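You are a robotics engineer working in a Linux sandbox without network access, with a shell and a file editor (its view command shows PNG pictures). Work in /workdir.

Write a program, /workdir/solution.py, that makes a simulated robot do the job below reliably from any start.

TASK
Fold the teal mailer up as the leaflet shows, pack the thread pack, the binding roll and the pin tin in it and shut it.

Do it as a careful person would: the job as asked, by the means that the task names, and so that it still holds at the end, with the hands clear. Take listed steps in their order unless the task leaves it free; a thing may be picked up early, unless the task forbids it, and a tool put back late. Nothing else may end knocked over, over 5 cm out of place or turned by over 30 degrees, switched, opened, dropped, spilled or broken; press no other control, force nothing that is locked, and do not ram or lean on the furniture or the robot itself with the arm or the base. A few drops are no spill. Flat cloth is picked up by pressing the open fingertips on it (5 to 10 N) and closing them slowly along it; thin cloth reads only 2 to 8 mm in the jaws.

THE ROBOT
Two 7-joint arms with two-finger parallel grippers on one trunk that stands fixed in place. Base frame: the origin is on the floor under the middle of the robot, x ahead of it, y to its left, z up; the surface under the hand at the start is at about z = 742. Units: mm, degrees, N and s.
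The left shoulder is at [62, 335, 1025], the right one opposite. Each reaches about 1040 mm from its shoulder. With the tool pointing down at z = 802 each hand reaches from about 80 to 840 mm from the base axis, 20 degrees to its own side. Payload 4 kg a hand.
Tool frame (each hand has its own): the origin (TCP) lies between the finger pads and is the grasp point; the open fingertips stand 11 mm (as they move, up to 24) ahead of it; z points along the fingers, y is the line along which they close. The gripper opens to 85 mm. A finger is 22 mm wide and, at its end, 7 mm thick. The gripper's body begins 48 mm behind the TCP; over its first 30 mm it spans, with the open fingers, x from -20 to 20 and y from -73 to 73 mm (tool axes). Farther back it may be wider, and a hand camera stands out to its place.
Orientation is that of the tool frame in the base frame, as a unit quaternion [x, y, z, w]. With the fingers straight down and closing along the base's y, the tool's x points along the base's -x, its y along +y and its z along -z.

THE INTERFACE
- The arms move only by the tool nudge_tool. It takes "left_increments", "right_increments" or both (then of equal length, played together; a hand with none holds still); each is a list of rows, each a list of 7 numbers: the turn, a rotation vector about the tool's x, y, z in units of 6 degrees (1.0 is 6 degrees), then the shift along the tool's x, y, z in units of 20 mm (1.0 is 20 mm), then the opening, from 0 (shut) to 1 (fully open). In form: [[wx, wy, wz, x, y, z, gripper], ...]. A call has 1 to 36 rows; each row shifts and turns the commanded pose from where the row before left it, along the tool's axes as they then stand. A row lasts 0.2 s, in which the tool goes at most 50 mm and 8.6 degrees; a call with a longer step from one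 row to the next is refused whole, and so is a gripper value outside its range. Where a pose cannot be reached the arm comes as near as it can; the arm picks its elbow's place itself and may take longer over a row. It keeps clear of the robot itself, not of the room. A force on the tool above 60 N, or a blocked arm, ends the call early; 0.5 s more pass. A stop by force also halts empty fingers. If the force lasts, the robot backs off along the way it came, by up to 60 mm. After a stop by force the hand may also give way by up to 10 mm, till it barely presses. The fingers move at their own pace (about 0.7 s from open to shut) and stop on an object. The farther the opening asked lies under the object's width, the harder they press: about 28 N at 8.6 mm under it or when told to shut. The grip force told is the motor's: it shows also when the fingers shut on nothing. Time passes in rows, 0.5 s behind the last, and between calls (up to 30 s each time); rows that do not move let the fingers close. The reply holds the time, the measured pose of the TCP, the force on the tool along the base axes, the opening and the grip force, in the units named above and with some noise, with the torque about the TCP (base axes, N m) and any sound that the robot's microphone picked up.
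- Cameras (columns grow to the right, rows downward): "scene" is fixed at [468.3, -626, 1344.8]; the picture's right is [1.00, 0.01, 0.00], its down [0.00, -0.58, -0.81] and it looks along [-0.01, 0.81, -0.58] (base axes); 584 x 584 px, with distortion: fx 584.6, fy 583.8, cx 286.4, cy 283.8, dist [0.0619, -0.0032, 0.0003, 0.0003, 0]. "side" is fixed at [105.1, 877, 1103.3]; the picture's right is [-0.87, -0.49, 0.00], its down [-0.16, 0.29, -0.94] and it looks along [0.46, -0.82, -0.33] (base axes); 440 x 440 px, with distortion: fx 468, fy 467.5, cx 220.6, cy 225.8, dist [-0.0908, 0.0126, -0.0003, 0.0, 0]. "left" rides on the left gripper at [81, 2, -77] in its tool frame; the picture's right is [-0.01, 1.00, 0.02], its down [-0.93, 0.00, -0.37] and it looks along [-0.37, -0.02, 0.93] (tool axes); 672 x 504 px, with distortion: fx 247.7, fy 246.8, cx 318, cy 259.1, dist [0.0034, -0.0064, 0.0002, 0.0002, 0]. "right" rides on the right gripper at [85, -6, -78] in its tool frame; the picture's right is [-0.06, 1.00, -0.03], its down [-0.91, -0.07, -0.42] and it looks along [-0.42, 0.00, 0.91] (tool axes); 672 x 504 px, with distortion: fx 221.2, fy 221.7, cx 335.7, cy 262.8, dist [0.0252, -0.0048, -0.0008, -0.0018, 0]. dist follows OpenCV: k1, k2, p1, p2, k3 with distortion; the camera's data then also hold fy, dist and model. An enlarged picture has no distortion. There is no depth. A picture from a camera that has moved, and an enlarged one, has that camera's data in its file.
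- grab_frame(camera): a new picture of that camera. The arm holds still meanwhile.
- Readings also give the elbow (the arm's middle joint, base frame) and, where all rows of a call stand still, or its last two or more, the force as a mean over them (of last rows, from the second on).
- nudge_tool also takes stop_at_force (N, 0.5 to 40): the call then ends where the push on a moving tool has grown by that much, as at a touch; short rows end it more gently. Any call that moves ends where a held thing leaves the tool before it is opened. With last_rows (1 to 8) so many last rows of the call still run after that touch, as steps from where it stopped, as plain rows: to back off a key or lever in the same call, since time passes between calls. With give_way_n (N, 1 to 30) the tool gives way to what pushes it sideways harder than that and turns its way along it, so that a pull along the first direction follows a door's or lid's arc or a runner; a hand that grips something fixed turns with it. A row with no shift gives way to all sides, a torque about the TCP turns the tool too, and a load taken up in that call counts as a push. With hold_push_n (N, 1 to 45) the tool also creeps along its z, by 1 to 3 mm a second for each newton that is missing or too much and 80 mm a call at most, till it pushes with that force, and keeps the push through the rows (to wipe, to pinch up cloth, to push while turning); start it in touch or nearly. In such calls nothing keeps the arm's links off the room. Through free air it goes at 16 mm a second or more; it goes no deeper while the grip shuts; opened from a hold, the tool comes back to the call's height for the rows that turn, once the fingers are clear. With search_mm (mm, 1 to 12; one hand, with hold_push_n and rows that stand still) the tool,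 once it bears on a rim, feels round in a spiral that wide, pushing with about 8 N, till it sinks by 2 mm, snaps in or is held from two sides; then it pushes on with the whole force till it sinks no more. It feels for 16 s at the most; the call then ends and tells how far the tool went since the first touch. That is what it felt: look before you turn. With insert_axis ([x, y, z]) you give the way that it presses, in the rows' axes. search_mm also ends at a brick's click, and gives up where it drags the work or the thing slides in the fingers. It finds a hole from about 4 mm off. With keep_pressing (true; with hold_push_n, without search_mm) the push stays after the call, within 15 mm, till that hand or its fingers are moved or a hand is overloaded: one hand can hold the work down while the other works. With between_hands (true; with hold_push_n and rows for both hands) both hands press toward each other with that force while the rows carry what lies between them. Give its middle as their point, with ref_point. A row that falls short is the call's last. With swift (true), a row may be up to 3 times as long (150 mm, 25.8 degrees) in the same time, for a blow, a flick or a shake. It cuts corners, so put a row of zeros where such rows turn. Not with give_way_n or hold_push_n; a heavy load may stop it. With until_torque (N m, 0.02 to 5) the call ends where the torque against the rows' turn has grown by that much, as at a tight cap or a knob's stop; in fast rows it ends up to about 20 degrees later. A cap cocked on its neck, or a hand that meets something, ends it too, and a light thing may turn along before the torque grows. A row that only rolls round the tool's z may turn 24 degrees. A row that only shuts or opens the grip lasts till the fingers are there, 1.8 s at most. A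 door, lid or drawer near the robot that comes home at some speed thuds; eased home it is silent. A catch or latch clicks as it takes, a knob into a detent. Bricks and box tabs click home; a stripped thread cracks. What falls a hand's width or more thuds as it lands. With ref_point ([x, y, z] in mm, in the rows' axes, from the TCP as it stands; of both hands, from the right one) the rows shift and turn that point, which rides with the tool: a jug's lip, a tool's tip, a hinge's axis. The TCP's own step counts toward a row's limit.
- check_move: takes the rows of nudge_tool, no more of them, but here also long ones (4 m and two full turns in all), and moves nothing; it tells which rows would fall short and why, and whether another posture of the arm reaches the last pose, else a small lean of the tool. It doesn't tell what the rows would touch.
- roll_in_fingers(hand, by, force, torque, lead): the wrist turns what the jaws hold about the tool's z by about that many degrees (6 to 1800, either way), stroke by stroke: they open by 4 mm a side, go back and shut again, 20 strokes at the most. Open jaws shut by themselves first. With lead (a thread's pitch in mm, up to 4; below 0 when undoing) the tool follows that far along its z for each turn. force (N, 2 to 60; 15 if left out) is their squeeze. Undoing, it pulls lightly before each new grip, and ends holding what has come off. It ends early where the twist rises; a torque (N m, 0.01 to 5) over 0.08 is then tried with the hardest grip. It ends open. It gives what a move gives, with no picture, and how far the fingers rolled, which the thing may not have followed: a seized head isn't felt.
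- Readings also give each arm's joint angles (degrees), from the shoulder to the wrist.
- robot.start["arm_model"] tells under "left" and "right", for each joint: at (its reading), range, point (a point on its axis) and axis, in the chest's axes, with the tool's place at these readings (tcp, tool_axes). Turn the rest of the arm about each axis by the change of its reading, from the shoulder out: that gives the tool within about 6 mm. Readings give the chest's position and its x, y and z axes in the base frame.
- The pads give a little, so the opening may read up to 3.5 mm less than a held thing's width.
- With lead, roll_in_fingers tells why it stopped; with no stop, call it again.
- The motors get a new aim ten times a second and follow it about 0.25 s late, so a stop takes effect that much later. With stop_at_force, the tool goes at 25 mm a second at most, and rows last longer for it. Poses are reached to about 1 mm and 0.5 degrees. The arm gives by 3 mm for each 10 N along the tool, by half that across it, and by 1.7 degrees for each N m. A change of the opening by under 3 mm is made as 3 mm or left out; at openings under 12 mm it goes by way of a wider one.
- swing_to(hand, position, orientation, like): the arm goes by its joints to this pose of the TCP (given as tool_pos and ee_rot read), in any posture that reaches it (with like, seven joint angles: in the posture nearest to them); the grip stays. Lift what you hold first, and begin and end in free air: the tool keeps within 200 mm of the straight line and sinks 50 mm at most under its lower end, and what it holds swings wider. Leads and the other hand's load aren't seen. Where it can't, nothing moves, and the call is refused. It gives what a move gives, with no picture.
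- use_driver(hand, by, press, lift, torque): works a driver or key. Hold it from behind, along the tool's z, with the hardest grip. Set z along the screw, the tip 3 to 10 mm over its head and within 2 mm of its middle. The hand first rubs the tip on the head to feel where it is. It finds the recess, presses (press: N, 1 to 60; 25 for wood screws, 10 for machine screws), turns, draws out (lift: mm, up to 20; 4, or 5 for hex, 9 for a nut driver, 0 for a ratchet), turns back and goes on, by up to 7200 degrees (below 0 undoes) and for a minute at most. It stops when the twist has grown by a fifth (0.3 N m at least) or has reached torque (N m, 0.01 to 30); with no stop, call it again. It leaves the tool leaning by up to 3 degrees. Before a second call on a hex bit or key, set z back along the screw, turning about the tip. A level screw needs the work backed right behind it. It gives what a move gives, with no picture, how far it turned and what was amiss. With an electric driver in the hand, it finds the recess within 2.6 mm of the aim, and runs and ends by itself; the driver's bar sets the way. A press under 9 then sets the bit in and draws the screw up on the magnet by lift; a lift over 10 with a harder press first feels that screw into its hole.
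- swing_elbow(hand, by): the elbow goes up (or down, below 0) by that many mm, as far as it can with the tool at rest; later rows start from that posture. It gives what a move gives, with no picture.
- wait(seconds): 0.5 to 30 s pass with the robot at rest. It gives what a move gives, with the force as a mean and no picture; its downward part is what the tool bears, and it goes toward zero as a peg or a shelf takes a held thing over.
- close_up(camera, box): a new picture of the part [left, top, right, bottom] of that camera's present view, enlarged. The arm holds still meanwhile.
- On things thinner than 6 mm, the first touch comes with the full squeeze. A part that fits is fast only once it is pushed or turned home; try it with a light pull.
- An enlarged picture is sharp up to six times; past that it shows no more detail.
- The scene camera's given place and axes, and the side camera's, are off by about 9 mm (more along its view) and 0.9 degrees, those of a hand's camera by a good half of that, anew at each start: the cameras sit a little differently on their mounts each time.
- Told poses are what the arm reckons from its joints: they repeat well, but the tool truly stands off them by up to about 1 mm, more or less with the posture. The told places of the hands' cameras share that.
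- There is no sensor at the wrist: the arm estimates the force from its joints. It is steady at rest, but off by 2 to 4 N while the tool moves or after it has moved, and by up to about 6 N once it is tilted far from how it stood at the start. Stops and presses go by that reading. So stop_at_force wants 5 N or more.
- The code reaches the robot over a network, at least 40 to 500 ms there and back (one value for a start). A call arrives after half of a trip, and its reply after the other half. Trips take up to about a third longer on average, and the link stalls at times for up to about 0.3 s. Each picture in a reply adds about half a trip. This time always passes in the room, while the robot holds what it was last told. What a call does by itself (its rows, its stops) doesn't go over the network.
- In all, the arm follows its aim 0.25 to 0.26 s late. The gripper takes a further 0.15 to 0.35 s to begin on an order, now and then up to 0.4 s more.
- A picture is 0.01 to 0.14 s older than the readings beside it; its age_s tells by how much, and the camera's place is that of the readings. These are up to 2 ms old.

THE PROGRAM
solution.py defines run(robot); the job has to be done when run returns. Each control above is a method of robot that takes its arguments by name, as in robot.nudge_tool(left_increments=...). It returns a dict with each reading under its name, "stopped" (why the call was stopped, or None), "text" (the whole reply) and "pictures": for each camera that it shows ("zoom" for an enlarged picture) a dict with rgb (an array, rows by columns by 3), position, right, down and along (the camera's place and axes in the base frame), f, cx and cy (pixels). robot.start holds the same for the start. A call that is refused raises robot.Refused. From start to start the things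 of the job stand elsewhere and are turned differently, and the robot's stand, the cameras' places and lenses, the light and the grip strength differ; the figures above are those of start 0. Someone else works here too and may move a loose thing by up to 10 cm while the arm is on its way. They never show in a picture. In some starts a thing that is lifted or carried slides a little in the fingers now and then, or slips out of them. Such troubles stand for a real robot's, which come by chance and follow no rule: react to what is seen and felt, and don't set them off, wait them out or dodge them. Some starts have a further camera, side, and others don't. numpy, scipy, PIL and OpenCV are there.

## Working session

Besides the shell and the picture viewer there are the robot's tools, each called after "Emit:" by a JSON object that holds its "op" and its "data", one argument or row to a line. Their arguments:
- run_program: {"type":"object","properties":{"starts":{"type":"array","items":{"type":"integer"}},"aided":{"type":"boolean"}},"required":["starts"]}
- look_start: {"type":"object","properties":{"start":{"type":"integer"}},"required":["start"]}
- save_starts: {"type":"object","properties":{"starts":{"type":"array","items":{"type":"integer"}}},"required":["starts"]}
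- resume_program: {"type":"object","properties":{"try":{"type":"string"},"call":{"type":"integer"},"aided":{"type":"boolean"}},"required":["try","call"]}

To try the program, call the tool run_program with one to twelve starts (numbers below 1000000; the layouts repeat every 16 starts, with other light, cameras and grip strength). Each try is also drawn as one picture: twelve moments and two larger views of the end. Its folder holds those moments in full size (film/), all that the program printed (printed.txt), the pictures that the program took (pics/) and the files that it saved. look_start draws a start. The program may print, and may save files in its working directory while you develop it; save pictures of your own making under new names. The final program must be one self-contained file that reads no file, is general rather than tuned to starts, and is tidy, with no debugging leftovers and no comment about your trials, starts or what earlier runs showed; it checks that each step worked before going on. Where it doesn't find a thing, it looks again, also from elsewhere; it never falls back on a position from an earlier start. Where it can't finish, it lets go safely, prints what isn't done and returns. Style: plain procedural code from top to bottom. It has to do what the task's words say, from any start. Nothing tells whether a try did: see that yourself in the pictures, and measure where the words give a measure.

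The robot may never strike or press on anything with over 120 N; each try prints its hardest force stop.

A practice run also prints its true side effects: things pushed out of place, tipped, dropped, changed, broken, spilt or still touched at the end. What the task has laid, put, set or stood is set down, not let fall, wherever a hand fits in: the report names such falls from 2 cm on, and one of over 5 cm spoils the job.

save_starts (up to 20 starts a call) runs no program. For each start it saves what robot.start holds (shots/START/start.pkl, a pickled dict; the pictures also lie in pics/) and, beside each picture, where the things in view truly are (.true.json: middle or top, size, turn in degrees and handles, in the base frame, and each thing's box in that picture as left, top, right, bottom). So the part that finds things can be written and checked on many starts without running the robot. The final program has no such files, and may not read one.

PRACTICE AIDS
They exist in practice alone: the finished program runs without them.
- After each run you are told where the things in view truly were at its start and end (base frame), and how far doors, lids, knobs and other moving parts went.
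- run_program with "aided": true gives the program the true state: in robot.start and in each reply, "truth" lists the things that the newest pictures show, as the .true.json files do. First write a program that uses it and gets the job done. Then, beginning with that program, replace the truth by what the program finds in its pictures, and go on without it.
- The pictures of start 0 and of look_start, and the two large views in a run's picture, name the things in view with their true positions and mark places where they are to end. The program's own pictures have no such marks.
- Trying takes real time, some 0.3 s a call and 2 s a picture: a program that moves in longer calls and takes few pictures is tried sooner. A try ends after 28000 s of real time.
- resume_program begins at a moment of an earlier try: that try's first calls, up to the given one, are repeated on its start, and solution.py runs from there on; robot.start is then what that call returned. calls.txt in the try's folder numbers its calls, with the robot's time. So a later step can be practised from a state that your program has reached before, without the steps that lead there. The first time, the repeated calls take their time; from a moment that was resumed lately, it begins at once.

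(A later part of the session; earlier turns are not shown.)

Emit:
{"op": "run_program", "data": {
  "starts": [1024,2000,2002,2003,2004,2006,2008,2010,2011,2012,2013,2015]
}}

```text
start 1024: the program ran to its end; ended at 790 s after 426 calls; force stops 0; side effects: none; picture: runs/062_start1024/film.png
truly, at the start (base frame, mm): teal mailer middle [373.0, 242.0, 744.0], turned -93.0 degrees; thread pack middle [588.0, -123.0, 760.0], turned -33.0 degrees; teal mailer inside top [377.0, 242.0, 745.0], turned -93.0 degrees; binding roll middle [605.0, -203.0, 760.0], turned 21.0 degrees; pin tin middle [566.0, -18.0, 757.0], turned -5.0 degrees; teal mailer back wall middle [462.0, 237.0, 744.0], turned to -0.0 degrees (shut 90.0, open 0.0); teal mailer lid middle [548.0, 232.0, 744.0], turned to -0.0 degrees (shut 90.0, open 0.0); teal mailer right lid wing middle [543.0, 123.0, 744.0], turned to 0.0 degrees (shut 90.0, open 0.0); teal mailer right back ear middle [453.0, 116.0, 744.0], turned to 0.0 degrees (shut 90.0, open 0.0); teal mailer left lid wing middle [556.0, 340.0, 744.0], turned to 0.0 degrees (shut 90.0, open 0.0); teal mailer left back ear middle [468.0, 358.0, 744.0], turned to 0.0 degrees (shut 90.0, open 0.0); teal mailer tuck flap middle [632.0, 227.0, 744.0], turned to -0.0 degrees (shut 90.0, open 0.0); teal mailer right outer wall middle [366.0, 114.0, 744.0], turned to -0.0 degrees (shut 90.0, open 0.0); teal mailer left outer wall middle [381.0, 370.0, 744.0], turned to -0.0 degrees (shut 90.0, open 0.0); order tray middle [596.0, -107.0, 748.0], turned -162.0 degrees; teal mailer right wall top middle [364.0, 82.0, 744.0], turned to 0.0 degrees (shut 90.0, open 0.0)
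truly, at the end (base frame, mm): teal mailer middle [404.0, 222.0, 744.0], turned -77.0 degrees; thread pack middle [398.0, 276.0, 759.0], turned 13.0 degrees; teal mailer inside top [408.0, 223.0, 745.0], turned -77.0 degrees; binding roll middle [397.0, 218.0, 759.0], turned 9.0 degrees; pin tin middle [418.0, 168.0, 756.0], turned 13.0 degrees; teal mailer left wall top middle [383.0, 315.0, 803.0], turned to 80.8 degrees (shut 90.0, open 0.0); teal mailer right wall top middle [425.0, 129.0, 803.0], turned to 87.7 degrees (shut 90.0, open 0.0); teal mailer right front ear middle [393.0, 122.0, 772.0], turned to 89.5 degrees (shut 90.0, open 0.0); teal mailer left back ear middle [415.0, 322.0, 771.0], turned to 89.5 degrees (shut 90.0, open 0.0); teal mailer left outer wall middle [383.0, 318.0, 773.0], turned to 89.6 degrees (shut 90.0, open 0.0); teal mailer right outer wall middle [426.0, 126.0, 773.0], turned to 89.5 degrees (shut 90.0, open 0.0); teal mailer left inner wall middle [384.0, 311.0, 775.0], turned to 98.4 degrees (shut 90.0, open 0.0); teal mailer left lid wing middle [386.0, 306.0, 779.0], turned to 90.3 degrees (shut 90.0, open 0.0); teal mailer right inner wall middle [424.0, 132.0, 774.0], turned to 91.6 degrees (shut 90.0, open 0.0); teal mailer right lid wing middle [423.0, 138.0, 779.0], turned to 92.6 degrees (shut 90.0, open 0.0); teal mailer left front ear middle [351.0, 307.0, 772.0], turned to 89.5 degrees (shut 90.0, open 0.0)
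truly, parts that move: teal mailer back wall turns from 90 (shut) to 0 (open) degrees: -0 at the start, -0 to 142.1 on the way, 90.9 at the end; teal mailer lid turns from 90 (shut) to 0 (open) degrees: -0 at the start, -1.9 to 91.4 on the way, 91.4 at the end; teal mailer right lid wing turns from 90 (shut) to 0 (open) degrees: 0 at the start, -0.4 to 170.4 on the way, 92.6 at the end; teal mailer right back ear turns from 90 (shut) to 0 (open) degrees: 0 at the start, -7.1 to 167.8 on the way, 89.5 at the end; teal mailer left lid wing turns from 90 (shut) to 0 (open) degrees: 0 at the start, 0 to 172 on the way, 90.3 at the end; teal mailer left back ear turns from 90 (shut) to 0 (open) degrees: 0 at the start, -7.1 to 165.7 on the way, 89.5 at the end; teal mailer tuck flap turns from 90 (shut) to 0 (open) degrees: -0 at the start, -1.5 to 110.9 on the way, 88.2 at the end; teal mailer right outer wall turns from 90 (shut) to 0 (open) degrees: -0 at the start, -0 to 90.4 on the way, 89.5 at the end
The mailer is folded, packed and shut.

start 2000: the program ran to its end; ended at 715 s after 409 calls; force stops 0; side effects: none; picture: runs/062_start2000/film.png
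truly, at the start (base frame, mm): teal mailer middle [373.0, 242.0, 744.0], turned -93.0 degrees; thread pack middle [588.0, -123.0, 760.0], turned -33.0 degrees; teal mailer inside top [377.0, 242.0, 745.0], turned -93.0 degrees; binding roll middle [605.0, -203.0, 760.0], turned 21.0 degrees; pin tin middle [566.0, -18.0, 757.0], turned -5.0 degrees; teal mailer left back ear middle [468.0, 358.0, 744.0], turned to 0.0 degrees (shut 90.0, open 0.0); teal mailer left lid wing middle [556.0, 340.0, 744.0], turned to 0.0 degrees (shut 90.0, open 0.0); teal mailer left outer wall middle [381.0, 370.0, 744.0], turned to -0.0 degrees (shut 90.0, open 0.0); teal mailer left wall top middle [383.0, 403.0, 744.0], turned to 0.0 degrees (shut 90.0, open 0.0); teal mailer left inner wall middle [385.0, 435.0, 744.0], turned to 0.0 degrees (shut 90.0, open 0.0); teal mailer back wall middle [462.0, 237.0, 744.0], turned to -0.0 degrees (shut 90.0, open 0.0); teal mailer lid middle [548.0, 232.0, 744.0], turned to -0.0 degrees (shut 90.0, open 0.0); teal mailer tuck flap middle [632.0, 227.0, 744.0], turned to -0.0 degrees (shut 90.0, open 0.0); teal mailer left front ear middle [294.0, 368.0, 744.0], turned to -0.0 degrees (shut 90.0, open 0.0); teal mailer right lid wing middle [543.0, 123.0, 744.0], turned to 0.0 degrees (shut 90.0, open 0.0); teal mailer front wall middle [285.0, 248.0, 744.0], turned to 0.0 degrees (shut 90.0, open 0.0)
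truly, at the end (base frame, mm): teal mailer middle [401.0, 222.0, 744.0], turned -77.0 degrees; thread pack middle [393.0, 278.0, 759.0], turned 13.0 degrees; teal mailer inside top [405.0, 223.0, 745.0], turned -77.0 degrees; binding roll middle [393.0, 221.0, 759.0], turned 10.0 degrees; pin tin middle [416.0, 170.0, 756.0], turned 12.0 degrees; teal mailer left wall top middle [381.0, 315.0, 803.0], turned to 84.6 degrees (shut 90.0, open 0.0); teal mailer right wall top middle [422.0, 130.0, 803.0], turned to 81.8 degrees (shut 90.0, open 0.0); teal mailer left back ear middle [412.0, 322.0, 771.0], turned to 89.5 degrees (shut 90.0, open 0.0); teal mailer right front ear middle [390.0, 122.0, 772.0], turned to 89.5 degrees (shut 90.0, open 0.0); teal mailer left outer wall middle [380.0, 319.0, 773.0], turned to 89.6 degrees (shut 90.0, open 0.0); teal mailer right outer wall middle [423.0, 126.0, 773.0], turned to 89.6 degrees (shut 90.0, open 0.0); teal mailer left lid wing middle [383.0, 308.0, 779.0], turned to 89.0 degrees (shut 90.0, open 0.0); teal mailer left inner wall middle [381.0, 312.0, 774.0], turned to 94.7 degrees (shut 90.0, open 0.0); teal mailer right inner wall middle [421.0, 133.0, 775.0], turned to 97.5 degrees (shut 90.0, open 0.0); teal mailer right lid wing middle [421.0, 137.0, 779.0], turned to 89.0 degrees (shut 90.0, open 0.0); teal mailer left front ear middle [348.0, 308.0, 772.0], turned to 89.5 degrees (shut 90.0, open 0.0)
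truly, parts that move: teal mailer left back ear turns from 90 (shut) to 0 (open) degrees: 0 at the start, -6.3 to 169.5 on the way, 89.5 at the end; teal mailer left lid wing turns from 90 (shut) to 0 (open) degrees: 0 at the start, 0 to 164 on the way, 89 at the end; teal mailer left outer wall turns from 90 (shut) to 0 (open) degrees: -0 at the start, -0 to 90.6 on the way, 89.6 at the end; teal mailer left wall top turns from 90 (shut) to 0 (open) degrees: 0 at the start, 0 to 95.7 on the way, 84.6 at the end; teal mailer left inner wall turns from 90 (shut) to 0 (open) degrees: 0 at the start, 0 to 109.7 on the way, 94.7 at the end; teal mailer back wall turns from 90 (shut) to 0 (open) degrees: -0 at the start, -0 to 141.3 on the way, 90.9 at the end; teal mailer lid turns from 90 (shut) to 0 (open) degrees: -0 at the start, -2.1 to 91.4 on the way, 91.4 at the end; teal mailer tuck flap turns from 90 (shut) to 0 (open) degrees: -0 at the start, -0.9 to 107.1 on the way, 88.1 at the end
The mailer is folded, packed and shut.

start 2002: the program ran to its end; ended at 717 s after 416 calls; force stops 0; side effects: none; picture: runs/062_start2002/film.png
truly, at the start (base frame, mm): teal mailer middle [508.0, 198.0, 750.0], turned -62.0 degrees; thread pack middle [717.0, -111.0, 767.0], turned 3.0 degrees; teal mailer inside top [511.0, 200.0, 751.0], turned -62.0 degrees; binding roll middle [669.0, -43.0, 768.0], turned 106.0 degrees; pin tin middle [739.0, -194.0, 762.0], turned -176.0 degrees; teal mailer left back ear middle [527.0, 346.0, 750.0], turned to 0.0 degrees (shut 90.0, open 0.0); teal mailer left outer wall middle [447.0, 311.0, 750.0], turned to -0.0 degrees (shut 90.0, open 0.0); teal mailer left lid wing middle [612.0, 378.0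, 750.0], turned to 0.0 degrees (shut 90.0, open 0.0); teal mailer left wall top middle [432.0, 340.0, 750.0], turned to 0.0 degrees (shut 90.0, open 0.0); teal mailer back wall middle [586.0, 240.0, 750.0], turned to -0.0 degrees (shut 90.0, open 0.0); teal mailer left inner wall middle [416.0, 368.0, 750.0], turned to 0.0 degrees (shut 90.0, open 0.0); teal mailer lid middle [662.0, 281.0, 750.0], turned to -0.0 degrees (shut 90.0, open 0.0); teal mailer left front ear middle [374.0, 264.0, 750.0], turned to -0.0 degrees (shut 90.0, open 0.0); teal mailer front wall middle [430.0, 157.0, 750.0], turned to 0.0 degrees (shut 90.0, open 0.0); teal mailer tuck flap middle [736.0, 321.0, 750.0], turned to -0.0 degrees (shut 90.0, open 0.0); teal mailer right back ear middle [642.0, 133.0, 750.0], turned to 0.0 degrees (shut 90.0, open 0.0)
truly, at the end (base frame, mm): teal mailer middle [431.0, 221.0, 750.0], turned -80.0 degrees; thread pack middle [428.0, 277.0, 766.0], turned 10.0 degrees; teal mailer inside top [435.0, 222.0, 751.0], turned -80.0 degrees; binding roll middle [424.0, 222.0, 767.0], turned 80.0 degrees; pin tin middle [442.0, 169.0, 762.0], turned -171.0 degrees; teal mailer left wall top middle [415.0, 315.0, 809.0], turned to 83.3 degrees (shut 90.0, open 0.0); teal mailer right wall top middle [447.0, 127.0, 809.0], turned to 84.7 degrees (shut 90.0, open 0.0); teal mailer right front ear middle [414.0, 122.0, 778.0], turned to 89.5 degrees (shut 90.0, open 0.0); teal mailer left outer wall middle [415.0, 318.0, 779.0], turned to 89.6 degrees (shut 90.0, open 0.0); teal mailer right outer wall middle [447.0, 124.0, 779.0], turned to 89.6 degrees (shut 90.0, open 0.0); teal mailer left back ear middle [447.0, 320.0, 777.0], turned to 89.5 degrees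 (shut 90.0, open 0.0); teal mailer left inner wall middle [416.0, 311.0, 780.0], turned to 96.0 degrees (shut 90.0, open 0.0); teal mailer left lid wing middle [417.0, 307.0, 785.0], turned to 89.0 degrees (shut 90.0, open 0.0); teal mailer right inner wall middle [446.0, 131.0, 780.0], turned to 94.6 degrees (shut 90.0, open 0.0); teal mailer right lid wing middle [446.0, 136.0, 785.0], turned to 92.4 degrees (shut 90.0, open 0.0); teal mailer left front ear middle [383.0, 310.0, 778.0], turned to 89.5 degrees (shut 90.0, open 0.0)
truly, parts that move: teal mailer left back ear turns from 90 (shut) to 0 (open) degrees: 0 at the start, -7.2 to 168.4 on the way, 89.5 at the end; teal mailer left outer wall turns from 90 (shut) to 0 (open) degrees: -0 at the start, -0 to 90.8 on the way, 89.6 at the end; teal mailer left lid wing turns from 90 (shut) to 0 (open) degrees: 0 at the start, 0 to 172 on the way, 89 at the end; teal mailer left wall top turns from 90 (shut) to 0 (open) degrees: 0 at the start, 0 to 98.2 on the way, 83.3 at the end; teal mailer back wall turns from 90 (shut) to 0 (open) degrees: -0 at the start, -0 to 141.8 on the way, 90.9 at the end; teal mailer left inner wall turns from 90 (shut) to 0 (open) degrees: 0 at the start, 0 to 109.2 on the way, 96 at the end; teal mailer lid turns from 90 (shut) to 0 (open) degrees: -0 at the start, -1.6 to 91.4 on the way, 91.4 at the end; teal mailer left front ear turns from 90 (shut) to 0 (open) degrees: -0 at the start, -4.6 to 168.1 on the way, 89.5 at the end
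The mailer is folded, packed and shut.

start 2003: the program ran to its end; ended at 827 s after 431 calls; force stops 0; side effects: none; picture: runs/062_start2003/film.png
truly, at the start (base frame, mm): teal mailer middle [364.0, 142.0, 748.0], turned -98.0 degrees; thread pack middle [386.0, -296.0, 763.0], turned 17.0 degrees; teal mailer inside top [368.0, 141.0, 749.0], turned -98.0 degrees; binding roll middle [375.0, -198.0, 766.0], turned -148.0 degrees; pin tin middle [390.0, -376.0, 760.0], turned -9.0 degrees; teal mailer back wall middle [452.0, 129.0, 748.0], turned to -0.0 degrees (shut 90.0, open 0.0); teal mailer right back ear middle [434.0, 10.0, 748.0], turned to 0.0 degrees (shut 90.0, open 0.0); teal mailer lid middle [538.0, 117.0, 748.0], turned to -0.0 degrees (shut 90.0, open 0.0); teal mailer right lid wing middle [524.0, 9.0, 748.0], turned to 0.0 degrees (shut 90.0, open 0.0); order tray middle [396.0, -271.0, 752.0], turned 2.0 degrees; teal mailer right outer wall middle [346.0, 15.0, 748.0], turned to -0.0 degrees (shut 90.0, open 0.0); teal mailer right wall top middle [342.0, -18.0, 748.0], turned to 0.0 degrees (shut 90.0, open 0.0); teal mailer left back ear middle [468.0, 249.0, 748.0], turned to 0.0 degrees (shut 90.0, open 0.0); teal mailer tuck flap middle [621.0, 105.0, 748.0], turned to -0.0 degrees (shut 90.0, open 0.0); teal mailer right inner wall middle [337.0, -50.0, 748.0], turned to 0.0 degrees (shut 90.0, open 0.0); teal mailer left lid wing middle [555.0, 225.0, 748.0], turned to 0.0 degrees (shut 90.0, open 0.0)
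truly, at the end (base frame, mm): teal mailer middle [439.0, 225.0, 748.0], turned -77.0 degrees; thread pack middle [433.0, 281.0, 762.0], turned 13.0 degrees; teal mailer inside top [443.0, 226.0, 749.0], turned -77.0 degrees; binding roll middle [431.0, 223.0, 765.0], turned -169.0 degrees; pin tin middle [453.0, 173.0, 759.0], turned 13.0 degrees; teal mailer left wall top middle [417.0, 318.0, 807.0], turned to 85.3 degrees (shut 90.0, open 0.0); teal mailer right wall top middle [461.0, 132.0, 807.0], turned to 83.6 degrees (shut 90.0, open 0.0); teal mailer right front ear middle [429.0, 125.0, 776.0], turned to 89.5 degrees (shut 90.0, open 0.0); teal mailer left outer wall middle [416.0, 321.0, 778.0], turned to 89.5 degrees (shut 90.0, open 0.0); teal mailer left back ear middle [449.0, 325.0, 776.0], turned to 89.5 degrees (shut 90.0, open 0.0); teal mailer left lid wing middle [419.0, 310.0, 783.0], turned to 89.0 degrees (shut 90.0, open 0.0); teal mailer left inner wall middle [418.0, 314.0, 778.0], turned to 94.0 degrees (shut 90.0, open 0.0); teal mailer right outer wall middle [462.0, 129.0, 778.0], turned to 89.6 degrees (shut 90.0, open 0.0); teal mailer right inner wall middle [460.0, 136.0, 779.0], turned to 95.7 degrees (shut 90.0, open 0.0); teal mailer right lid wing middle [459.0, 141.0, 783.0], turned to 92.8 degrees (shut 90.0, open 0.0); teal mailer left front ear middle [385.0, 310.0, 776.0], turned to 89.5 degrees (shut 90.0, open 0.0)
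truly, parts that move: teal mailer back wall turns from 90 (shut) to 0 (open) degrees: -0 at the start, -0 to 141.9 on the way, 91.1 at the end; teal mailer right back ear turns from 90 (shut) to 0 (open) degrees: 0 at the start, -7.1 to 168.9 on the way, 89.5 at the end; teal mailer lid turns from 90 (shut) to 0 (open) degrees: -0 at the start, -1.7 to 91.3 on the way, 91.3 at the end; teal mailer right lid wing turns from 90 (shut) to 0 (open) degrees: 0 at the start, -0.6 to 168 on the way, 92.8 at the end; teal mailer right outer wall turns from 90 (shut) to 0 (open) degrees: -0 at the start, -0 to 90.4 on the way, 89.6 at the end; teal mailer right wall top turns from 90 (shut) to 0 (open) degrees: 0 at the start, -0.3 to 99.4 on the way, 83.6 at the end; teal mailer left back ear turns from 90 (shut) to 0 (open) degrees: 0 at the start, -7 to 168.2 on the way, 89.5 at the end; teal mailer tuck flap turns from 90 (shut) to 0 (open) degrees: -0 at the start, -0.9 to 113.4 on the way, 88.3 at the end
The mailer is folded, packed and shut.

start 2004: the program ran to its end; ended at 918 s after 540 calls; force stops 0; side effects: none; picture: runs/062_start2004/film.png
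truly, at the start (base frame, mm): teal mailer middle [395.0, 230.0, 749.0], turned -90.0 degrees; thread pack middle [518.0, -163.0, 765.0], turned 132.0 degrees; teal mailer inside top [399.0, 230.0, 751.0], turned -90.0 degrees; binding roll middle [540.0, -265.0, 766.0], turned 70.0 degrees; pin tin middle [510.0, -61.0, 761.0], turned -174.0 degrees; teal mailer left lid wing middle [570.0, 340.0, 749.0], turned to 0.0 degrees (shut 90.0, open 0.0); order tray middle [530.0, -163.0, 754.0], turned -166.0 degrees; teal mailer left back ear middle [481.0, 352.0, 749.0], turned to 0.0 degrees (shut 90.0, open 0.0); teal mailer lid middle [570.0, 232.0, 749.0], turned to -0.0 degrees (shut 90.0, open 0.0); teal mailer back wall middle [483.0, 231.0, 749.0], turned to -0.0 degrees (shut 90.0, open 0.0); teal mailer tuck flap middle [653.0, 232.0, 749.0], turned to -0.0 degrees (shut 90.0, open 0.0); teal mailer left outer wall middle [394.0, 358.0, 749.0], turned to -0.0 degrees (shut 90.0, open 0.0); teal mailer left wall top middle [394.0, 391.0, 749.0], turned to 0.0 degrees (shut 90.0, open 0.0); teal mailer left inner wall middle [393.0, 424.0, 749.0], turned to 0.0 degrees (shut 90.0, open 0.0); teal mailer right inner wall middle [396.0, 37.0, 749.0], turned to 0.0 degrees (shut 90.0, open 0.0); teal mailer right lid wing middle [572.0, 123.0, 749.0], turned to 0.0 degrees (shut 90.0, open 0.0)
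truly, at the end (base frame, mm): teal mailer middle [437.0, 224.0, 749.0], turned -78.0 degrees; thread pack middle [433.0, 281.0, 764.0], turned -168.0 degrees; teal mailer inside top [441.0, 225.0, 751.0], turned -78.0 degrees; binding roll middle [428.0, 226.0, 765.0], turned 63.0 degrees; pin tin middle [452.0, 172.0, 760.0], turned -168.0 degrees; teal mailer left lid wing middle [419.0, 308.0, 833.0], turned to 92.2 degrees (shut 90.0, open 0.0); teal mailer right lid wing middle [455.0, 140.0, 833.0], turned to 92.2 degrees (shut 90.0, open 0.0); teal mailer left wall top middle [417.0, 317.0, 809.0], turned to 81.2 degrees (shut 90.0, open 0.0); teal mailer right wall top middle [457.0, 131.0, 809.0], turned to 82.3 degrees (shut 90.0, open 0.0); teal mailer right front ear middle [425.0, 124.0, 777.0], turned to 89.5 degrees (shut 90.0, open 0.0); teal mailer left outer wall middle [416.0, 320.0, 779.0], turned to 89.6 degrees (shut 90.0, open 0.0); teal mailer left back ear middle [448.0, 324.0, 777.0], turned to 89.5 degrees (shut 90.0, open 0.0); order tray middle [530.0, -162.0, 754.0], turned -166.0 degrees; teal mailer right outer wall middle [458.0, 128.0, 779.0], turned to 89.6 degrees (shut 90.0, open 0.0); teal mailer left inner wall middle [417.0, 313.0, 780.0], turned to 98.0 degrees (shut 90.0, open 0.0); teal mailer right inner wall middle [456.0, 134.0, 780.0], turned to 96.9 degrees (shut 90.0, open 0.0)
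truly, parts that move: teal mailer left lid wing turns from 90 (shut) to 0 (open) degrees: 0 at the start, 0 to 171 on the way, 92.2 at the end; teal mailer left back ear turns from 90 (shut) to 0 (open) degrees: 0 at the start, -6.8 to 167.5 on the way, 89.5 at the end; teal mailer lid turns from 90 (shut) to 0 (open) degrees: -0 at the start, -2.4 to 84.8 on the way, 45.3 at the end; teal mailer back wall turns from 90 (shut) to 0 (open) degrees: -0 at the start, -0.2 to 141.8 on the way, 91.1 at the end; teal mailer tuck flap turns from 90 (shut) to 0 (open) degrees: -0 at the start, -0.6 to 113.7 on the way, 58.5 at the end; teal mailer left outer wall turns from 90 (shut) to 0 (open) degrees: -0 at the start, -0 to 90.4 on the way, 89.6 at the end; teal mailer left wall top turns from 90 (shut) to 0 (open) degrees: 0 at the start, 0 to 98.1 on the way, 81.2 at the end; teal mailer left inner wall turns from 90 (shut) to 0 (open) degrees: 0 at the start, 0 to 108.1 on the way, 98 at the end
Trying again: stopped in row 16 (right hand): the arm was blocked (upper arm on something outside); the commanded pose is now the measured one
Trying again: stopped in row 16 (right hand): the arm was blocked (upper arm on something outside); the commanded pose is now the measured one
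Trying again: stopped in row 16 (right hand): the arm was blocked (upper arm on something outside); the commanded pose is now the measured one
Trying again: stopped in row 16 (right hand): the arm was blocked (upper arm on something outside); the commanded pose is now the measured one
Stopped: it did not hold after 5 tries. Not done: shut the lid, press the lid home.

start 2006: the program ran to its end; ended at 837 s after 447 calls; force stops 0; side effects: none; picture: runs/062_start2006/film.png
truly, at the start (base frame, mm): teal mailer middle [351.0, 244.0, 734.0], turned -84.0 degrees; thread pack middle [541.0, -157.0, 751.0], turned -113.0 degrees; teal mailer inside top [355.0, 245.0, 735.0], turned -84.0 degrees; binding roll middle [507.0, -60.0, 751.0], turned -70.0 degrees; pin tin middle [594.0, -213.0, 746.0], turned 120.0 degrees; teal mailer lid middle [525.0, 262.0, 734.0], turned to -0.0 degrees (shut 90.0, open 0.0); teal mailer back wall middle [439.0, 253.0, 734.0], turned to -0.0 degrees (shut 90.0, open 0.0); teal mailer right lid wing middle [538.0, 154.0, 734.0], turned to 0.0 degrees (shut 90.0, open 0.0); teal mailer right back ear middle [450.0, 133.0, 734.0], turned to 0.0 degrees (shut 90.0, open 0.0); teal mailer tuck flap middle [608.0, 271.0, 734.0], turned to -0.0 degrees (shut 90.0, open 0.0); teal mailer left lid wing middle [515.0, 370.0, 734.0], turned to 0.0 degrees (shut 90.0, open 0.0); order tray middle [547.0, -145.0, 738.0], turned 22.0 degrees; teal mailer left back ear middle [425.0, 374.0, 734.0], turned to 0.0 degrees (shut 90.0, open 0.0); teal mailer right outer wall middle [364.0, 117.0, 734.0], turned to -0.0 degrees (shut 90.0, open 0.0); teal mailer right wall top middle [367.0, 84.0, 734.0], turned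 to 0.0 degrees (shut 90.0, open 0.0); teal mailer right inner wall middle [371.0, 52.0, 734.0], turned to 0.0 degrees (shut 90.0, open 0.0)
truly, at the end (base frame, mm): teal mailer middle [430.0, 224.0, 734.0], turned -79.0 degrees; thread pack middle [424.0, 279.0, 750.0], turned 12.0 degrees; teal mailer inside top [434.0, 225.0, 735.0], turned -79.0 degrees; binding roll middle [423.0, 221.0, 751.0], turned -101.0 degrees; pin tin middle [444.0, 169.0, 746.0], turned -169.0 degrees; teal mailer left wall top middle [411.0, 318.0, 793.0], turned to 86.0 degrees (shut 90.0, open 0.0); teal mailer right wall top middle [449.0, 131.0, 793.0], turned to 84.4 degrees (shut 90.0, open 0.0); teal mailer right front ear middle [416.0, 124.0, 762.0], turned to 89.5 degrees (shut 90.0, open 0.0); teal mailer left outer wall middle [411.0, 321.0, 764.0], turned to 89.5 degrees (shut 90.0, open 0.0); teal mailer left back ear middle [443.0, 324.0, 762.0], turned to 89.5 degrees (shut 90.0, open 0.0); teal mailer right outer wall middle [449.0, 128.0, 764.0], turned to 89.6 degrees (shut 90.0, open 0.0); teal mailer left inner wall middle [412.0, 314.0, 764.0], turned to 93.2 degrees (shut 90.0, open 0.0); teal mailer left lid wing middle [413.0, 309.0, 769.0], turned to 90.5 degrees (shut 90.0, open 0.0); teal mailer right inner wall middle [448.0, 135.0, 765.0], turned to 94.8 degrees (shut 90.0, open 0.0); teal mailer right lid wing middle [447.0, 140.0, 769.0], turned to 92.7 degrees (shut 90.0, open 0.0); teal mailer left front ear middle [379.0, 311.0, 762.0], turned to 89.5 degrees (shut 90.0, open 0.0)
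truly, parts that move: teal mailer lid turns from 90 (shut) to 0 (open) degrees: -0 at the start, -1.6 to 91.3 on the way, 91.3 at the end; teal mailer back wall turns from 90 (shut) to 0 (open) degrees: -0 at the start, -0 to 142.1 on the way, 91 at the end; teal mailer right lid wing turns from 90 (shut) to 0 (open) degrees: 0 at the start, -0.2 to 172 on the way, 92.7 at the end; teal mailer right back ear turns from 90 (shut) to 0 (open) degrees: 0 at the start, -7.2 to 166.6 on the way, 89.5 at the end; teal mailer tuck flap turns from 90 (shut) to 0 (open) degrees: -0 at the start, -0.4 to 115.1 on the way, 88.3 at the end; teal mailer left lid wing turns from 90 (shut) to 0 (open) degrees: 0 at the start, 0 to 172 on the way, 90.5 at the end; teal mailer left back ear turns from 90 (shut) to 0 (open) degrees: 0 at the start, -7.2 to 167.4 on the way, 89.5 at the end; teal mailer right outer wall turns from 90 (shut) to 0 (open) degrees: -0 at the start, -0 to 90.4 on the way, 89.6 at the end
The mailer is folded, packed and shut.

start 2008: the program ran to its end; ended at 726 s after 395 calls; force stops 0; side effects: none; picture: runs/062_start2008/film.png
truly, at the start (base frame, mm): teal mailer middle [464.0, 245.0, 736.0], turned -113.0 degrees; thread pack middle [501.0, -150.0, 752.0], turned -41.0 degrees; teal mailer inside top [467.0, 243.0, 738.0], turned -113.0 degrees; binding roll middle [543.0, -82.0, 754.0], turned 30.0 degrees; pin tin middle [462.0, -234.0, 749.0], turned -32.0 degrees; order tray middle [499.0, -159.0, 741.0], turned -22.0 degrees; teal mailer front wall middle [382.0, 279.0, 736.0], turned to 0.0 degrees (shut 90.0, open 0.0); teal mailer left outer wall middle [513.0, 363.0, 736.0], turned to -0.0 degrees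 (shut 90.0, open 0.0); teal mailer left front ear middle [430.0, 390.0, 736.0], turned to -0.0 degrees (shut 90.0, open 0.0); teal mailer left wall top middle [525.0, 393.0, 736.0], turned to 0.0 degrees (shut 90.0, open 0.0); teal mailer back wall middle [545.0, 211.0, 736.0], turned to -0.0 degrees (shut 90.0, open 0.0); teal mailer left back ear middle [591.0, 323.0, 736.0], turned to 0.0 degrees (shut 90.0, open 0.0); teal mailer left inner wall middle [538.0, 423.0, 736.0], turned to 0.0 degrees (shut 90.0, open 0.0); teal mailer right front ear middle [337.0, 167.0, 736.0], turned to -0.0 degrees (shut 90.0, open 0.0); teal mailer right outer wall middle [414.0, 127.0, 736.0], turned to -0.0 degrees (shut 90.0, open 0.0); teal mailer right back ear middle [497.0, 100.0, 736.0], turned to 0.0 degrees (shut 90.0, open 0.0)
truly, at the end (base frame, mm): teal mailer middle [416.0, 255.0, 736.0], turned -78.0 degrees; thread pack middle [410.0, 311.0, 751.0], turned 13.0 degrees; teal mailer inside top [420.0, 255.0, 738.0], turned -78.0 degrees; binding roll middle [408.0, 254.0, 753.0], turned 4.0 degrees; pin tin middle [432.0, 202.0, 748.0], turned 13.0 degrees; teal mailer left wall top middle [396.0, 348.0, 795.0], turned to 84.8 degrees (shut 90.0, open 0.0); teal mailer right wall top middle [436.0, 162.0, 796.0], turned to 83.7 degrees (shut 90.0, open 0.0); teal mailer right front ear middle [403.0, 155.0, 765.0], turned to 89.5 degrees (shut 90.0, open 0.0); teal mailer left outer wall middle [395.0, 351.0, 766.0], turned to 89.6 degrees (shut 90.0, open 0.0); teal mailer left back ear middle [427.0, 354.0, 764.0], turned to 89.5 degrees (shut 90.0, open 0.0); teal mailer right outer wall middle [437.0, 158.0, 766.0], turned to 89.6 degrees (shut 90.0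, open 0.0); teal mailer left lid wing middle [398.0, 340.0, 771.0], turned to 89.0 degrees (shut 90.0, open 0.0); teal mailer left inner wall middle [397.0, 344.0, 767.0], turned to 94.4 degrees (shut 90.0, open 0.0); teal mailer right lid wing middle [435.0, 169.0, 771.0], turned to 89.0 degrees (shut 90.0, open 0.0); teal mailer right inner wall middle [435.0, 165.0, 767.0], turned to 95.6 degrees (shut 90.0, open 0.0); teal mailer left front ear middle [363.0, 341.0, 765.0], turned to 89.5 degrees (shut 90.0, open 0.0)
truly, parts that move: teal mailer front wall turns from 90 (shut) to 0 (open) degrees: 0 at the start, 0 to 140.9 on the way, 89.2 at the end; teal mailer left outer wall turns from 90 (shut) to 0 (open) degrees: -0 at the start, -0.1 to 90.6 on the way, 89.6 at the end; teal mailer left front ear turns from 90 (shut) to 0 (open) degrees: -0 at the start, -1 to 168.6 on the way, 89.5 at the end; teal mailer left wall top turns from 90 (shut) to 0 (open) degrees: 0 at the start, 0 to 98 on the way, 84.8 at the end; teal mailer back wall turns from 90 (shut) to 0 (open) degrees: -0 at the start, -0.1 to 141.9 on the way, 91.1 at the end; teal mailer left back ear turns from 90 (shut) to 0 (open) degrees: 0 at the start, -7.1 to 165.2 on the way, 89.5 at the end; teal mailer left inner wall turns from 90 (shut) to 0 (open) degrees: 0 at the start, 0 to 108.4 on the way, 94.4 at the end; teal mailer right front ear turns from 90 (shut) to 0 (open) degrees: -0 at the start, -5.5 to 168.6 on the way, 89.5 at the end
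The mailer is folded, packed and shut.

start 2010: the program ran to its end; ended at 719 s after 426 calls; force stops 0; side effects: none; picture: runs/062_start2010/film.png
truly, at the start (base frame, mm): teal mailer middle [413.0, 226.0, 743.0], turned -99.0 degrees; thread pack middle [560.0, -183.0, 759.0], turned 26.0 degrees; teal mailer inside top [417.0, 225.0, 744.0], turned -99.0 degrees; binding roll middle [567.0, -251.0, 759.0], turned -147.0 degrees; pin tin middle [572.0, -58.0, 756.0], turned 1.0 degrees; order tray middle [566.0, -155.0, 747.0], turned -175.0 degrees; teal mailer back wall middle [501.0, 212.0, 743.0], turned to -0.0 degrees (shut 90.0, open 0.0); teal mailer lid middle [587.0, 198.0, 743.0], turned to -0.0 degrees (shut 90.0, open 0.0); teal mailer right back ear middle [481.0, 93.0, 743.0], turned to 0.0 degrees (shut 90.0, open 0.0); teal mailer left back ear middle [519.0, 332.0, 743.0], turned to 0.0 degrees (shut 90.0, open 0.0); teal mailer right lid wing middle [571.0, 91.0, 743.0], turned to 0.0 degrees (shut 90.0, open 0.0); teal mailer right inner wall middle [383.0, 35.0, 743.0], turned to 0.0 degrees (shut 90.0, open 0.0); teal mailer left lid wing middle [605.0, 306.0, 743.0], turned to 0.0 degrees (shut 90.0, open 0.0); teal mailer right outer wall middle [393.0, 100.0, 743.0], turned to -0.0 degrees (shut 90.0, open 0.0); teal mailer left outer wall middle [434.0, 353.0, 743.0], turned to -0.0 degrees (shut 90.0, open 0.0); teal mailer tuck flap middle [669.0, 185.0, 743.0], turned to -0.0 degrees (shut 90.0, open 0.0)
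truly, at the end (base frame, mm): teal mailer middle [404.0, 257.0, 743.0], turned -77.0 degrees; thread pack middle [397.0, 312.0, 758.0], turned 14.0 degrees; teal mailer inside top [408.0, 258.0, 744.0], turned -77.0 degrees; binding roll middle [396.0, 255.0, 759.0], turned -153.0 degrees; pin tin middle [421.0, 203.0, 755.0], turned 13.0 degrees; teal mailer left wall top middle [382.0, 350.0, 802.0], turned to 86.3 degrees (shut 90.0, open 0.0); teal mailer right wall top middle [426.0, 164.0, 802.0], turned to 80.6 degrees (shut 90.0, open 0.0); teal mailer right front ear middle [393.0, 157.0, 771.0], turned to 89.5 degrees (shut 90.0, open 0.0); teal mailer left back ear middle [413.0, 357.0, 770.0], turned to 89.5 degrees (shut 90.0, open 0.0); teal mailer left outer wall middle [381.0, 353.0, 772.0], turned to 89.5 degrees (shut 90.0, open 0.0); teal mailer right outer wall middle [426.0, 161.0, 772.0], turned to 89.6 degrees (shut 90.0, open 0.0); teal mailer left lid wing middle [384.0, 342.0, 778.0], turned to 89.0 degrees (shut 90.0, open 0.0); teal mailer left inner wall middle [383.0, 346.0, 773.0], turned to 93.0 degrees (shut 90.0, open 0.0); teal mailer right inner wall middle [425.0, 168.0, 774.0], turned to 98.6 degrees (shut 90.0, open 0.0); teal mailer right lid wing middle [423.0, 174.0, 778.0], turned to 94.9 degrees (shut 90.0, open 0.0); teal mailer left front ear middle [350.0, 342.0, 771.0], turned to 89.5 degrees (shut 90.0, open 0.0)
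truly, parts that move: teal mailer back wall turns from 90 (shut) to 0 (open) degrees: -0 at the start, -0.2 to 141.3 on the way, 91.1 at the end; teal mailer lid turns from 90 (shut) to 0 (open) degrees: -0 at the start, -1.9 to 91.2 on the way, 91.2 at the end; teal mailer right back ear turns from 90 (shut) to 0 (open) degrees: 0 at the start, -6.3 to 167.6 on the way, 89.5 at the end; teal mailer left back ear turns from 90 (shut) to 0 (open) degrees: 0 at the start, -6.3 to 166.7 on the way, 89.5 at the end; teal mailer right lid wing turns from 90 (shut) to 0 (open) degrees: 0 at the start, -0.8 to 171.2 on the way, 94.9 at the end; teal mailer right inner wall turns from 90 (shut) to 0 (open) degrees: 0 at the start, 0 to 108.2 on the way, 98.6 at the end; teal mailer left lid wing turns from 90 (shut) to 0 (open) degrees: 0 at the start, 0 to 169.4 on the way, 89 at the end; teal mailer right outer wall turns from 90 (shut) to 0 (open) degrees: -0 at the start, -0.1 to 90.4 on the way, 89.6 at the end
The mailer is folded, packed and shut.

start 2011: the program ran to its end; ended at 712 s after 414 calls; force stops 0; side effects: none; picture: runs/062_start2011/film.png
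truly, at the start (base frame, mm): teal mailer middle [362.0, 111.0, 751.0], turned -100.0 degrees; thread pack middle [530.0, -220.0, 769.0], turned 132.0 degrees; teal mailer inside top [366.0, 110.0, 753.0], turned -100.0 degrees; binding roll middle [467.0, -155.0, 770.0], turned 57.0 degrees; pin tin middle [583.0, -300.0, 764.0], turned -160.0 degrees; teal mailer lid middle [535.0, 81.0, 751.0], turned to -0.0 degrees (shut 90.0, open 0.0); teal mailer left lid wing middle [555.0, 188.0, 751.0], turned to 0.0 degrees (shut 90.0, open 0.0); teal mailer back wall middle [450.0, 96.0, 751.0], turned to -0.0 degrees (shut 90.0, open 0.0); teal mailer left back ear middle [469.0, 215.0, 751.0], turned to 0.0 degrees (shut 90.0, open 0.0); teal mailer tuck flap middle [617.0, 67.0, 751.0], turned to -0.0 degrees (shut 90.0, open 0.0); teal mailer right lid wing middle [518.0, -26.0, 751.0], turned to 0.0 degrees (shut 90.0, open 0.0); teal mailer left outer wall middle [384.0, 237.0, 751.0], turned to -0.0 degrees (shut 90.0, open 0.0); teal mailer right back ear middle [428.0, -23.0, 751.0], turned to 0.0 degrees (shut 90.0, open 0.0); teal mailer left wall top middle [390.0, 269.0, 751.0], turned to 0.0 degrees (shut 90.0, open 0.0); teal mailer left inner wall middle [396.0, 301.0, 751.0], turned to 0.0 degrees (shut 90.0, open 0.0); order tray middle [530.0, -220.0, 756.0], turned 38.0 degrees
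truly, at the end (base frame, mm): teal mailer middle [432.0, 218.0, 751.0], turned -75.0 degrees; thread pack middle [423.0, 273.0, 768.0], turned -166.0 degrees; teal mailer inside top [436.0, 219.0, 753.0], turned -75.0 degrees; binding roll middle [423.0, 218.0, 769.0], turned 37.0 degrees; pin tin middle [450.0, 169.0, 763.0], turned 14.0 degrees; teal mailer left wall top middle [408.0, 310.0, 811.0], turned to 79.6 degrees (shut 90.0, open 0.0); teal mailer right wall top middle [456.0, 126.0, 811.0], turned to 84.3 degrees (shut 90.0, open 0.0); teal mailer right front ear middle [424.0, 118.0, 780.0], turned to 89.5 degrees (shut 90.0, open 0.0); teal mailer left back ear middle [439.0, 318.0, 779.0], turned to 89.5 degrees (shut 90.0, open 0.0); teal mailer left outer wall middle [407.0, 314.0, 781.0], turned to 89.6 degrees (shut 90.0, open 0.0); teal mailer left inner wall middle [409.0, 307.0, 783.0], turned to 99.6 degrees (shut 90.0, open 0.0); teal mailer right outer wall middle [457.0, 123.0, 781.0], turned to 89.6 degrees (shut 90.0, open 0.0); teal mailer left lid wing middle [410.0, 303.0, 786.0], turned to 89.9 degrees (shut 90.0, open 0.0); teal mailer right inner wall middle [455.0, 130.0, 782.0], turned to 95.0 degrees (shut 90.0, open 0.0); teal mailer right lid wing middle [454.0, 135.0, 786.0], turned to 91.7 degrees (shut 90.0, open 0.0); teal mailer left front ear middle [376.0, 302.0, 780.0], turned to 89.5 degrees (shut 90.0, open 0.0)
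truly, parts that move: teal mailer lid turns from 90 (shut) to 0 (open) degrees: -0 at the start, -1.7 to 91.2 on the way, 91.2 at the end; teal mailer left lid wing turns from 90 (shut) to 0 (open) degrees: 0 at the start, 0 to 170.6 on the way, 89.9 at the end; teal mailer back wall turns from 90 (shut) to 0 (open) degrees: -0 at the start, -0 to 141.8 on the way, 91.1 at the end; teal mailer left back ear turns from 90 (shut) to 0 (open) degrees: 0 at the start, -6.9 to 168.1 on the way, 89.5 at the end; teal mailer tuck flap turns from 90 (shut) to 0 (open) degrees: -0 at the start, -1.2 to 111.4 on the way, 88.3 at the end; teal mailer right lid wing turns from 90 (shut) to 0 (open) degrees: 0 at the start, -0.7 to 169.9 on the way, 91.7 at the end; teal mailer left outer wall turns from 90 (shut) to 0 (open) degrees: -0 at the start, -0 to 90.5 on the way, 89.6 at the end; teal mailer right back ear turns from 90 (shut) to 0 (open) degrees: 0 at the start, -6.9 to 168.8 on the way, 89.5 at the end
The mailer is folded, packed and shut.

start 2012: the program ran to its end; ended at 652 s after 341 calls; force stops 0; side effects: none; picture: runs/062_start2012/film.png
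truly, at the start (base frame, mm): teal mailer middle [370.0, 194.0, 748.0], turned -83.0 degrees; thread pack middle [542.0, -142.0, 764.0], turned 8.0 degrees; teal mailer inside top [374.0, 194.0, 749.0], turned -83.0 degrees; binding roll middle [564.0, -206.0, 764.0], turned 162.0 degrees; pin tin middle [548.0, -74.0, 759.0], turned 48.0 degrees; teal mailer lid middle [544.0, 214.0, 748.0], turned to -0.0 degrees (shut 90.0, open 0.0); teal mailer back wall middle [458.0, 204.0, 748.0], turned to -0.0 degrees (shut 90.0, open 0.0); teal mailer right lid wing middle [558.0, 106.0, 748.0], turned to 0.0 degrees (shut 90.0, open 0.0); teal mailer right back ear middle [471.0, 84.0, 748.0], turned to 0.0 degrees (shut 90.0, open 0.0); teal mailer tuck flap middle [627.0, 224.0, 748.0], turned to -0.0 degrees (shut 90.0, open 0.0); teal mailer left lid wing middle [533.0, 322.0, 748.0], turned to 0.0 degrees (shut 90.0, open 0.0); teal mailer left back ear middle [443.0, 324.0, 748.0], turned to 0.0 degrees (shut 90.0, open 0.0); teal mailer right outer wall middle [385.0, 67.0, 748.0], turned to -0.0 degrees (shut 90.0, open 0.0); teal mailer left outer wall middle [355.0, 321.0, 748.0], turned to -0.0 degrees (shut 90.0, open 0.0); teal mailer right wall top middle [388.0, 34.0, 748.0], turned to 0.0 degrees (shut 90.0, open 0.0); mailer leaflet middle [771.0, 315.0, 879.0], turned -69.0 degrees
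truly, at the end (base frame, mm): teal mailer middle [421.0, 193.0, 748.0], turned -76.0 degrees; thread pack middle [542.0, -142.0, 764.0], turned 8.0 degrees; teal mailer inside top [425.0, 194.0, 749.0], turned -76.0 degrees; binding roll middle [564.0, -206.0, 764.0], turned 162.0 degrees; pin tin middle [548.0, -74.0, 759.0], turned 48.0 degrees; teal mailer left lid wing middle [490.0, 322.0, 859.0], turned to 8.9 degrees (shut 90.0, open 0.0); teal mailer left wall top middle [388.0, 322.0, 798.0], turned to 34.5 degrees (shut 90.0, open 0.0); teal mailer left inner wall middle [394.0, 299.0, 817.0], turned to 60.7 degrees (shut 90.0, open 0.0); teal mailer right inner wall middle [469.0, 6.0, 754.0], turned to 0.8 degrees (shut 90.0, open 0.0); teal mailer right front ear middle [405.0, 80.0, 782.0], turned to 68.5 degrees (shut 90.0, open 0.0); teal mailer left back ear middle [440.0, 297.0, 784.0], turned to 86.7 degrees (shut 90.0, open 0.0); teal mailer right wall top middle [461.0, 37.0, 752.0], turned to 0.7 degrees (shut 90.0, open 0.0); teal mailer left outer wall middle [392.0, 305.0, 772.0], turned to 52.7 degrees (shut 90.0, open 0.0); teal mailer right lid wing middle [547.0, 113.0, 857.0], turned to -0.6 degrees (shut 90.0, open 0.0); order tray middle [557.0, -144.0, 752.0], turned -179.0 degrees; teal mailer left front ear middle [356.0, 275.0, 782.0], turned to 86.3 degrees (shut 90.0, open 0.0)
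truly, parts that move: teal mailer lid turns from 90 (shut) to 0 (open) degrees: -0 at the start, -1 to 7.3 on the way, -0.6 at the end; teal mailer back wall turns from 90 (shut) to 0 (open) degrees: -0 at the start, -0 to 141.5 on the way, 69 at the end; teal mailer right lid wing turns from 90 (shut) to 0 (open) degrees: 0 at the start, -0.7 to 1.2 on the way, -0.6 at the end; teal mailer right back ear turns from 90 (shut) to 0 (open) degrees: 0 at the start, -6.5 to 167.9 on the way, 67.6 at the end; teal mailer tuck flap turns from 90 (shut) to 0 (open) degrees: -0 at the start, -0 to -0 on the way, -0 at the end; teal mailer left lid wing turns from 90 (shut) to 0 (open) degrees: 0 at the start, 0 to 10.7 on the way, 8.9 at the end; teal mailer left back ear turns from 90 (shut) to 0 (open) degrees: 0 at the start, -6.6 to 168.9 on the way, 86.7 at the end; teal mailer right outer wall turns from 90 (shut) to 0 (open) degrees: -0 at the start, -0 to 13.4 on the way, 3.3 at the end
Trying again: the inner wall does not close up
Trying again: the inner wall does not close up
Trying again: the inner wall does not close up
Trying again: the inner wall does not close up
Trying again: the inner wall does not close up
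Stopped: it did not hold after 5 tries. Not done: fold the left side, press the left tabs home, fold the right side, press the right tabs home, pack the pin tin, pack the thread pack, pack the binding roll, fold the right wing, fold the left wing, fold the tuck flap, shut the lid, press the lid home.

start 2013: the program ran to its end; ended at 726 s after 396 calls; force stops 0; side effects: none; picture: runs/062_start2013/film.png
truly, at the start (base frame, mm): teal mailer middle [420.0, 277.0, 751.0], turned -85.0 degrees; thread pack middle [429.0, -182.0, 768.0], turned 173.0 degrees; teal mailer inside top [424.0, 277.0, 752.0], turned -85.0 degrees; binding roll middle [412.0, -84.0, 769.0], turned 24.0 degrees; pin tin middle [415.0, -257.0, 764.0], turned -63.0 degrees; order tray middle [419.0, -176.0, 756.0], turned 4.0 degrees; teal mailer back wall middle [509.0, 285.0, 751.0], turned to -0.0 degrees (shut 90.0, open 0.0); teal mailer left outer wall middle [408.0, 404.0, 751.0], turned to -0.0 degrees (shut 90.0, open 0.0); teal mailer left back ear middle [496.0, 406.0, 751.0], turned to 0.0 degrees (shut 90.0, open 0.0); teal mailer front wall middle [332.0, 268.0, 751.0], turned to 0.0 degrees (shut 90.0, open 0.0); teal mailer lid middle [595.0, 293.0, 751.0], turned to -0.0 degrees (shut 90.0, open 0.0); teal mailer left wall top middle [405.0, 437.0, 751.0], turned to 0.0 degrees (shut 90.0, open 0.0); teal mailer right back ear middle [519.0, 164.0, 751.0], turned to 0.0 degrees (shut 90.0, open 0.0); teal mailer right outer wall middle [432.0, 149.0, 751.0], turned to -0.0 degrees (shut 90.0, open 0.0); teal mailer left front ear middle [322.0, 389.0, 751.0], turned to -0.0 degrees (shut 90.0, open 0.0); teal mailer left lid wing middle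 [586.0, 402.0, 751.0], turned to 0.0 degrees (shut 90.0, open 0.0)
truly, at the end (base frame, mm): teal mailer middle [439.0, 223.0, 751.0], turned -77.0 degrees; thread pack middle [432.0, 278.0, 767.0], turned -167.0 degrees; teal mailer inside top [443.0, 224.0, 752.0], turned -77.0 degrees; binding roll middle [433.0, 219.0, 768.0], turned -11.0 degrees; pin tin middle [455.0, 169.0, 763.0], turned 12.0 degrees; teal mailer left wall top middle [418.0, 316.0, 811.0], turned to 81.5 degrees (shut 90.0, open 0.0); teal mailer right wall top middle [459.0, 130.0, 811.0], turned to 81.3 degrees (shut 90.0, open 0.0); teal mailer right front ear middle [427.0, 123.0, 780.0], turned to 89.5 degrees (shut 90.0, open 0.0); teal mailer left outer wall middle [417.0, 319.0, 781.0], turned to 89.6 degrees (shut 90.0, open 0.0); teal mailer left back ear middle [450.0, 323.0, 779.0], turned to 89.5 degrees (shut 90.0, open 0.0); teal mailer left inner wall middle [419.0, 312.0, 782.0], turned to 97.7 degrees (shut 90.0, open 0.0); teal mailer left lid wing middle [420.0, 308.0, 786.0], turned to 89.0 degrees (shut 90.0, open 0.0); teal mailer right outer wall middle [460.0, 127.0, 781.0], turned to 89.6 degrees (shut 90.0, open 0.0); teal mailer right inner wall middle [459.0, 134.0, 782.0], turned to 97.9 degrees (shut 90.0, open 0.0); teal mailer right lid wing middle [458.0, 138.0, 786.0], turned to 89.0 degrees (shut 90.0, open 0.0); teal mailer left front ear middle [386.0, 309.0, 780.0], turned to 89.5 degrees (shut 90.0, open 0.0)
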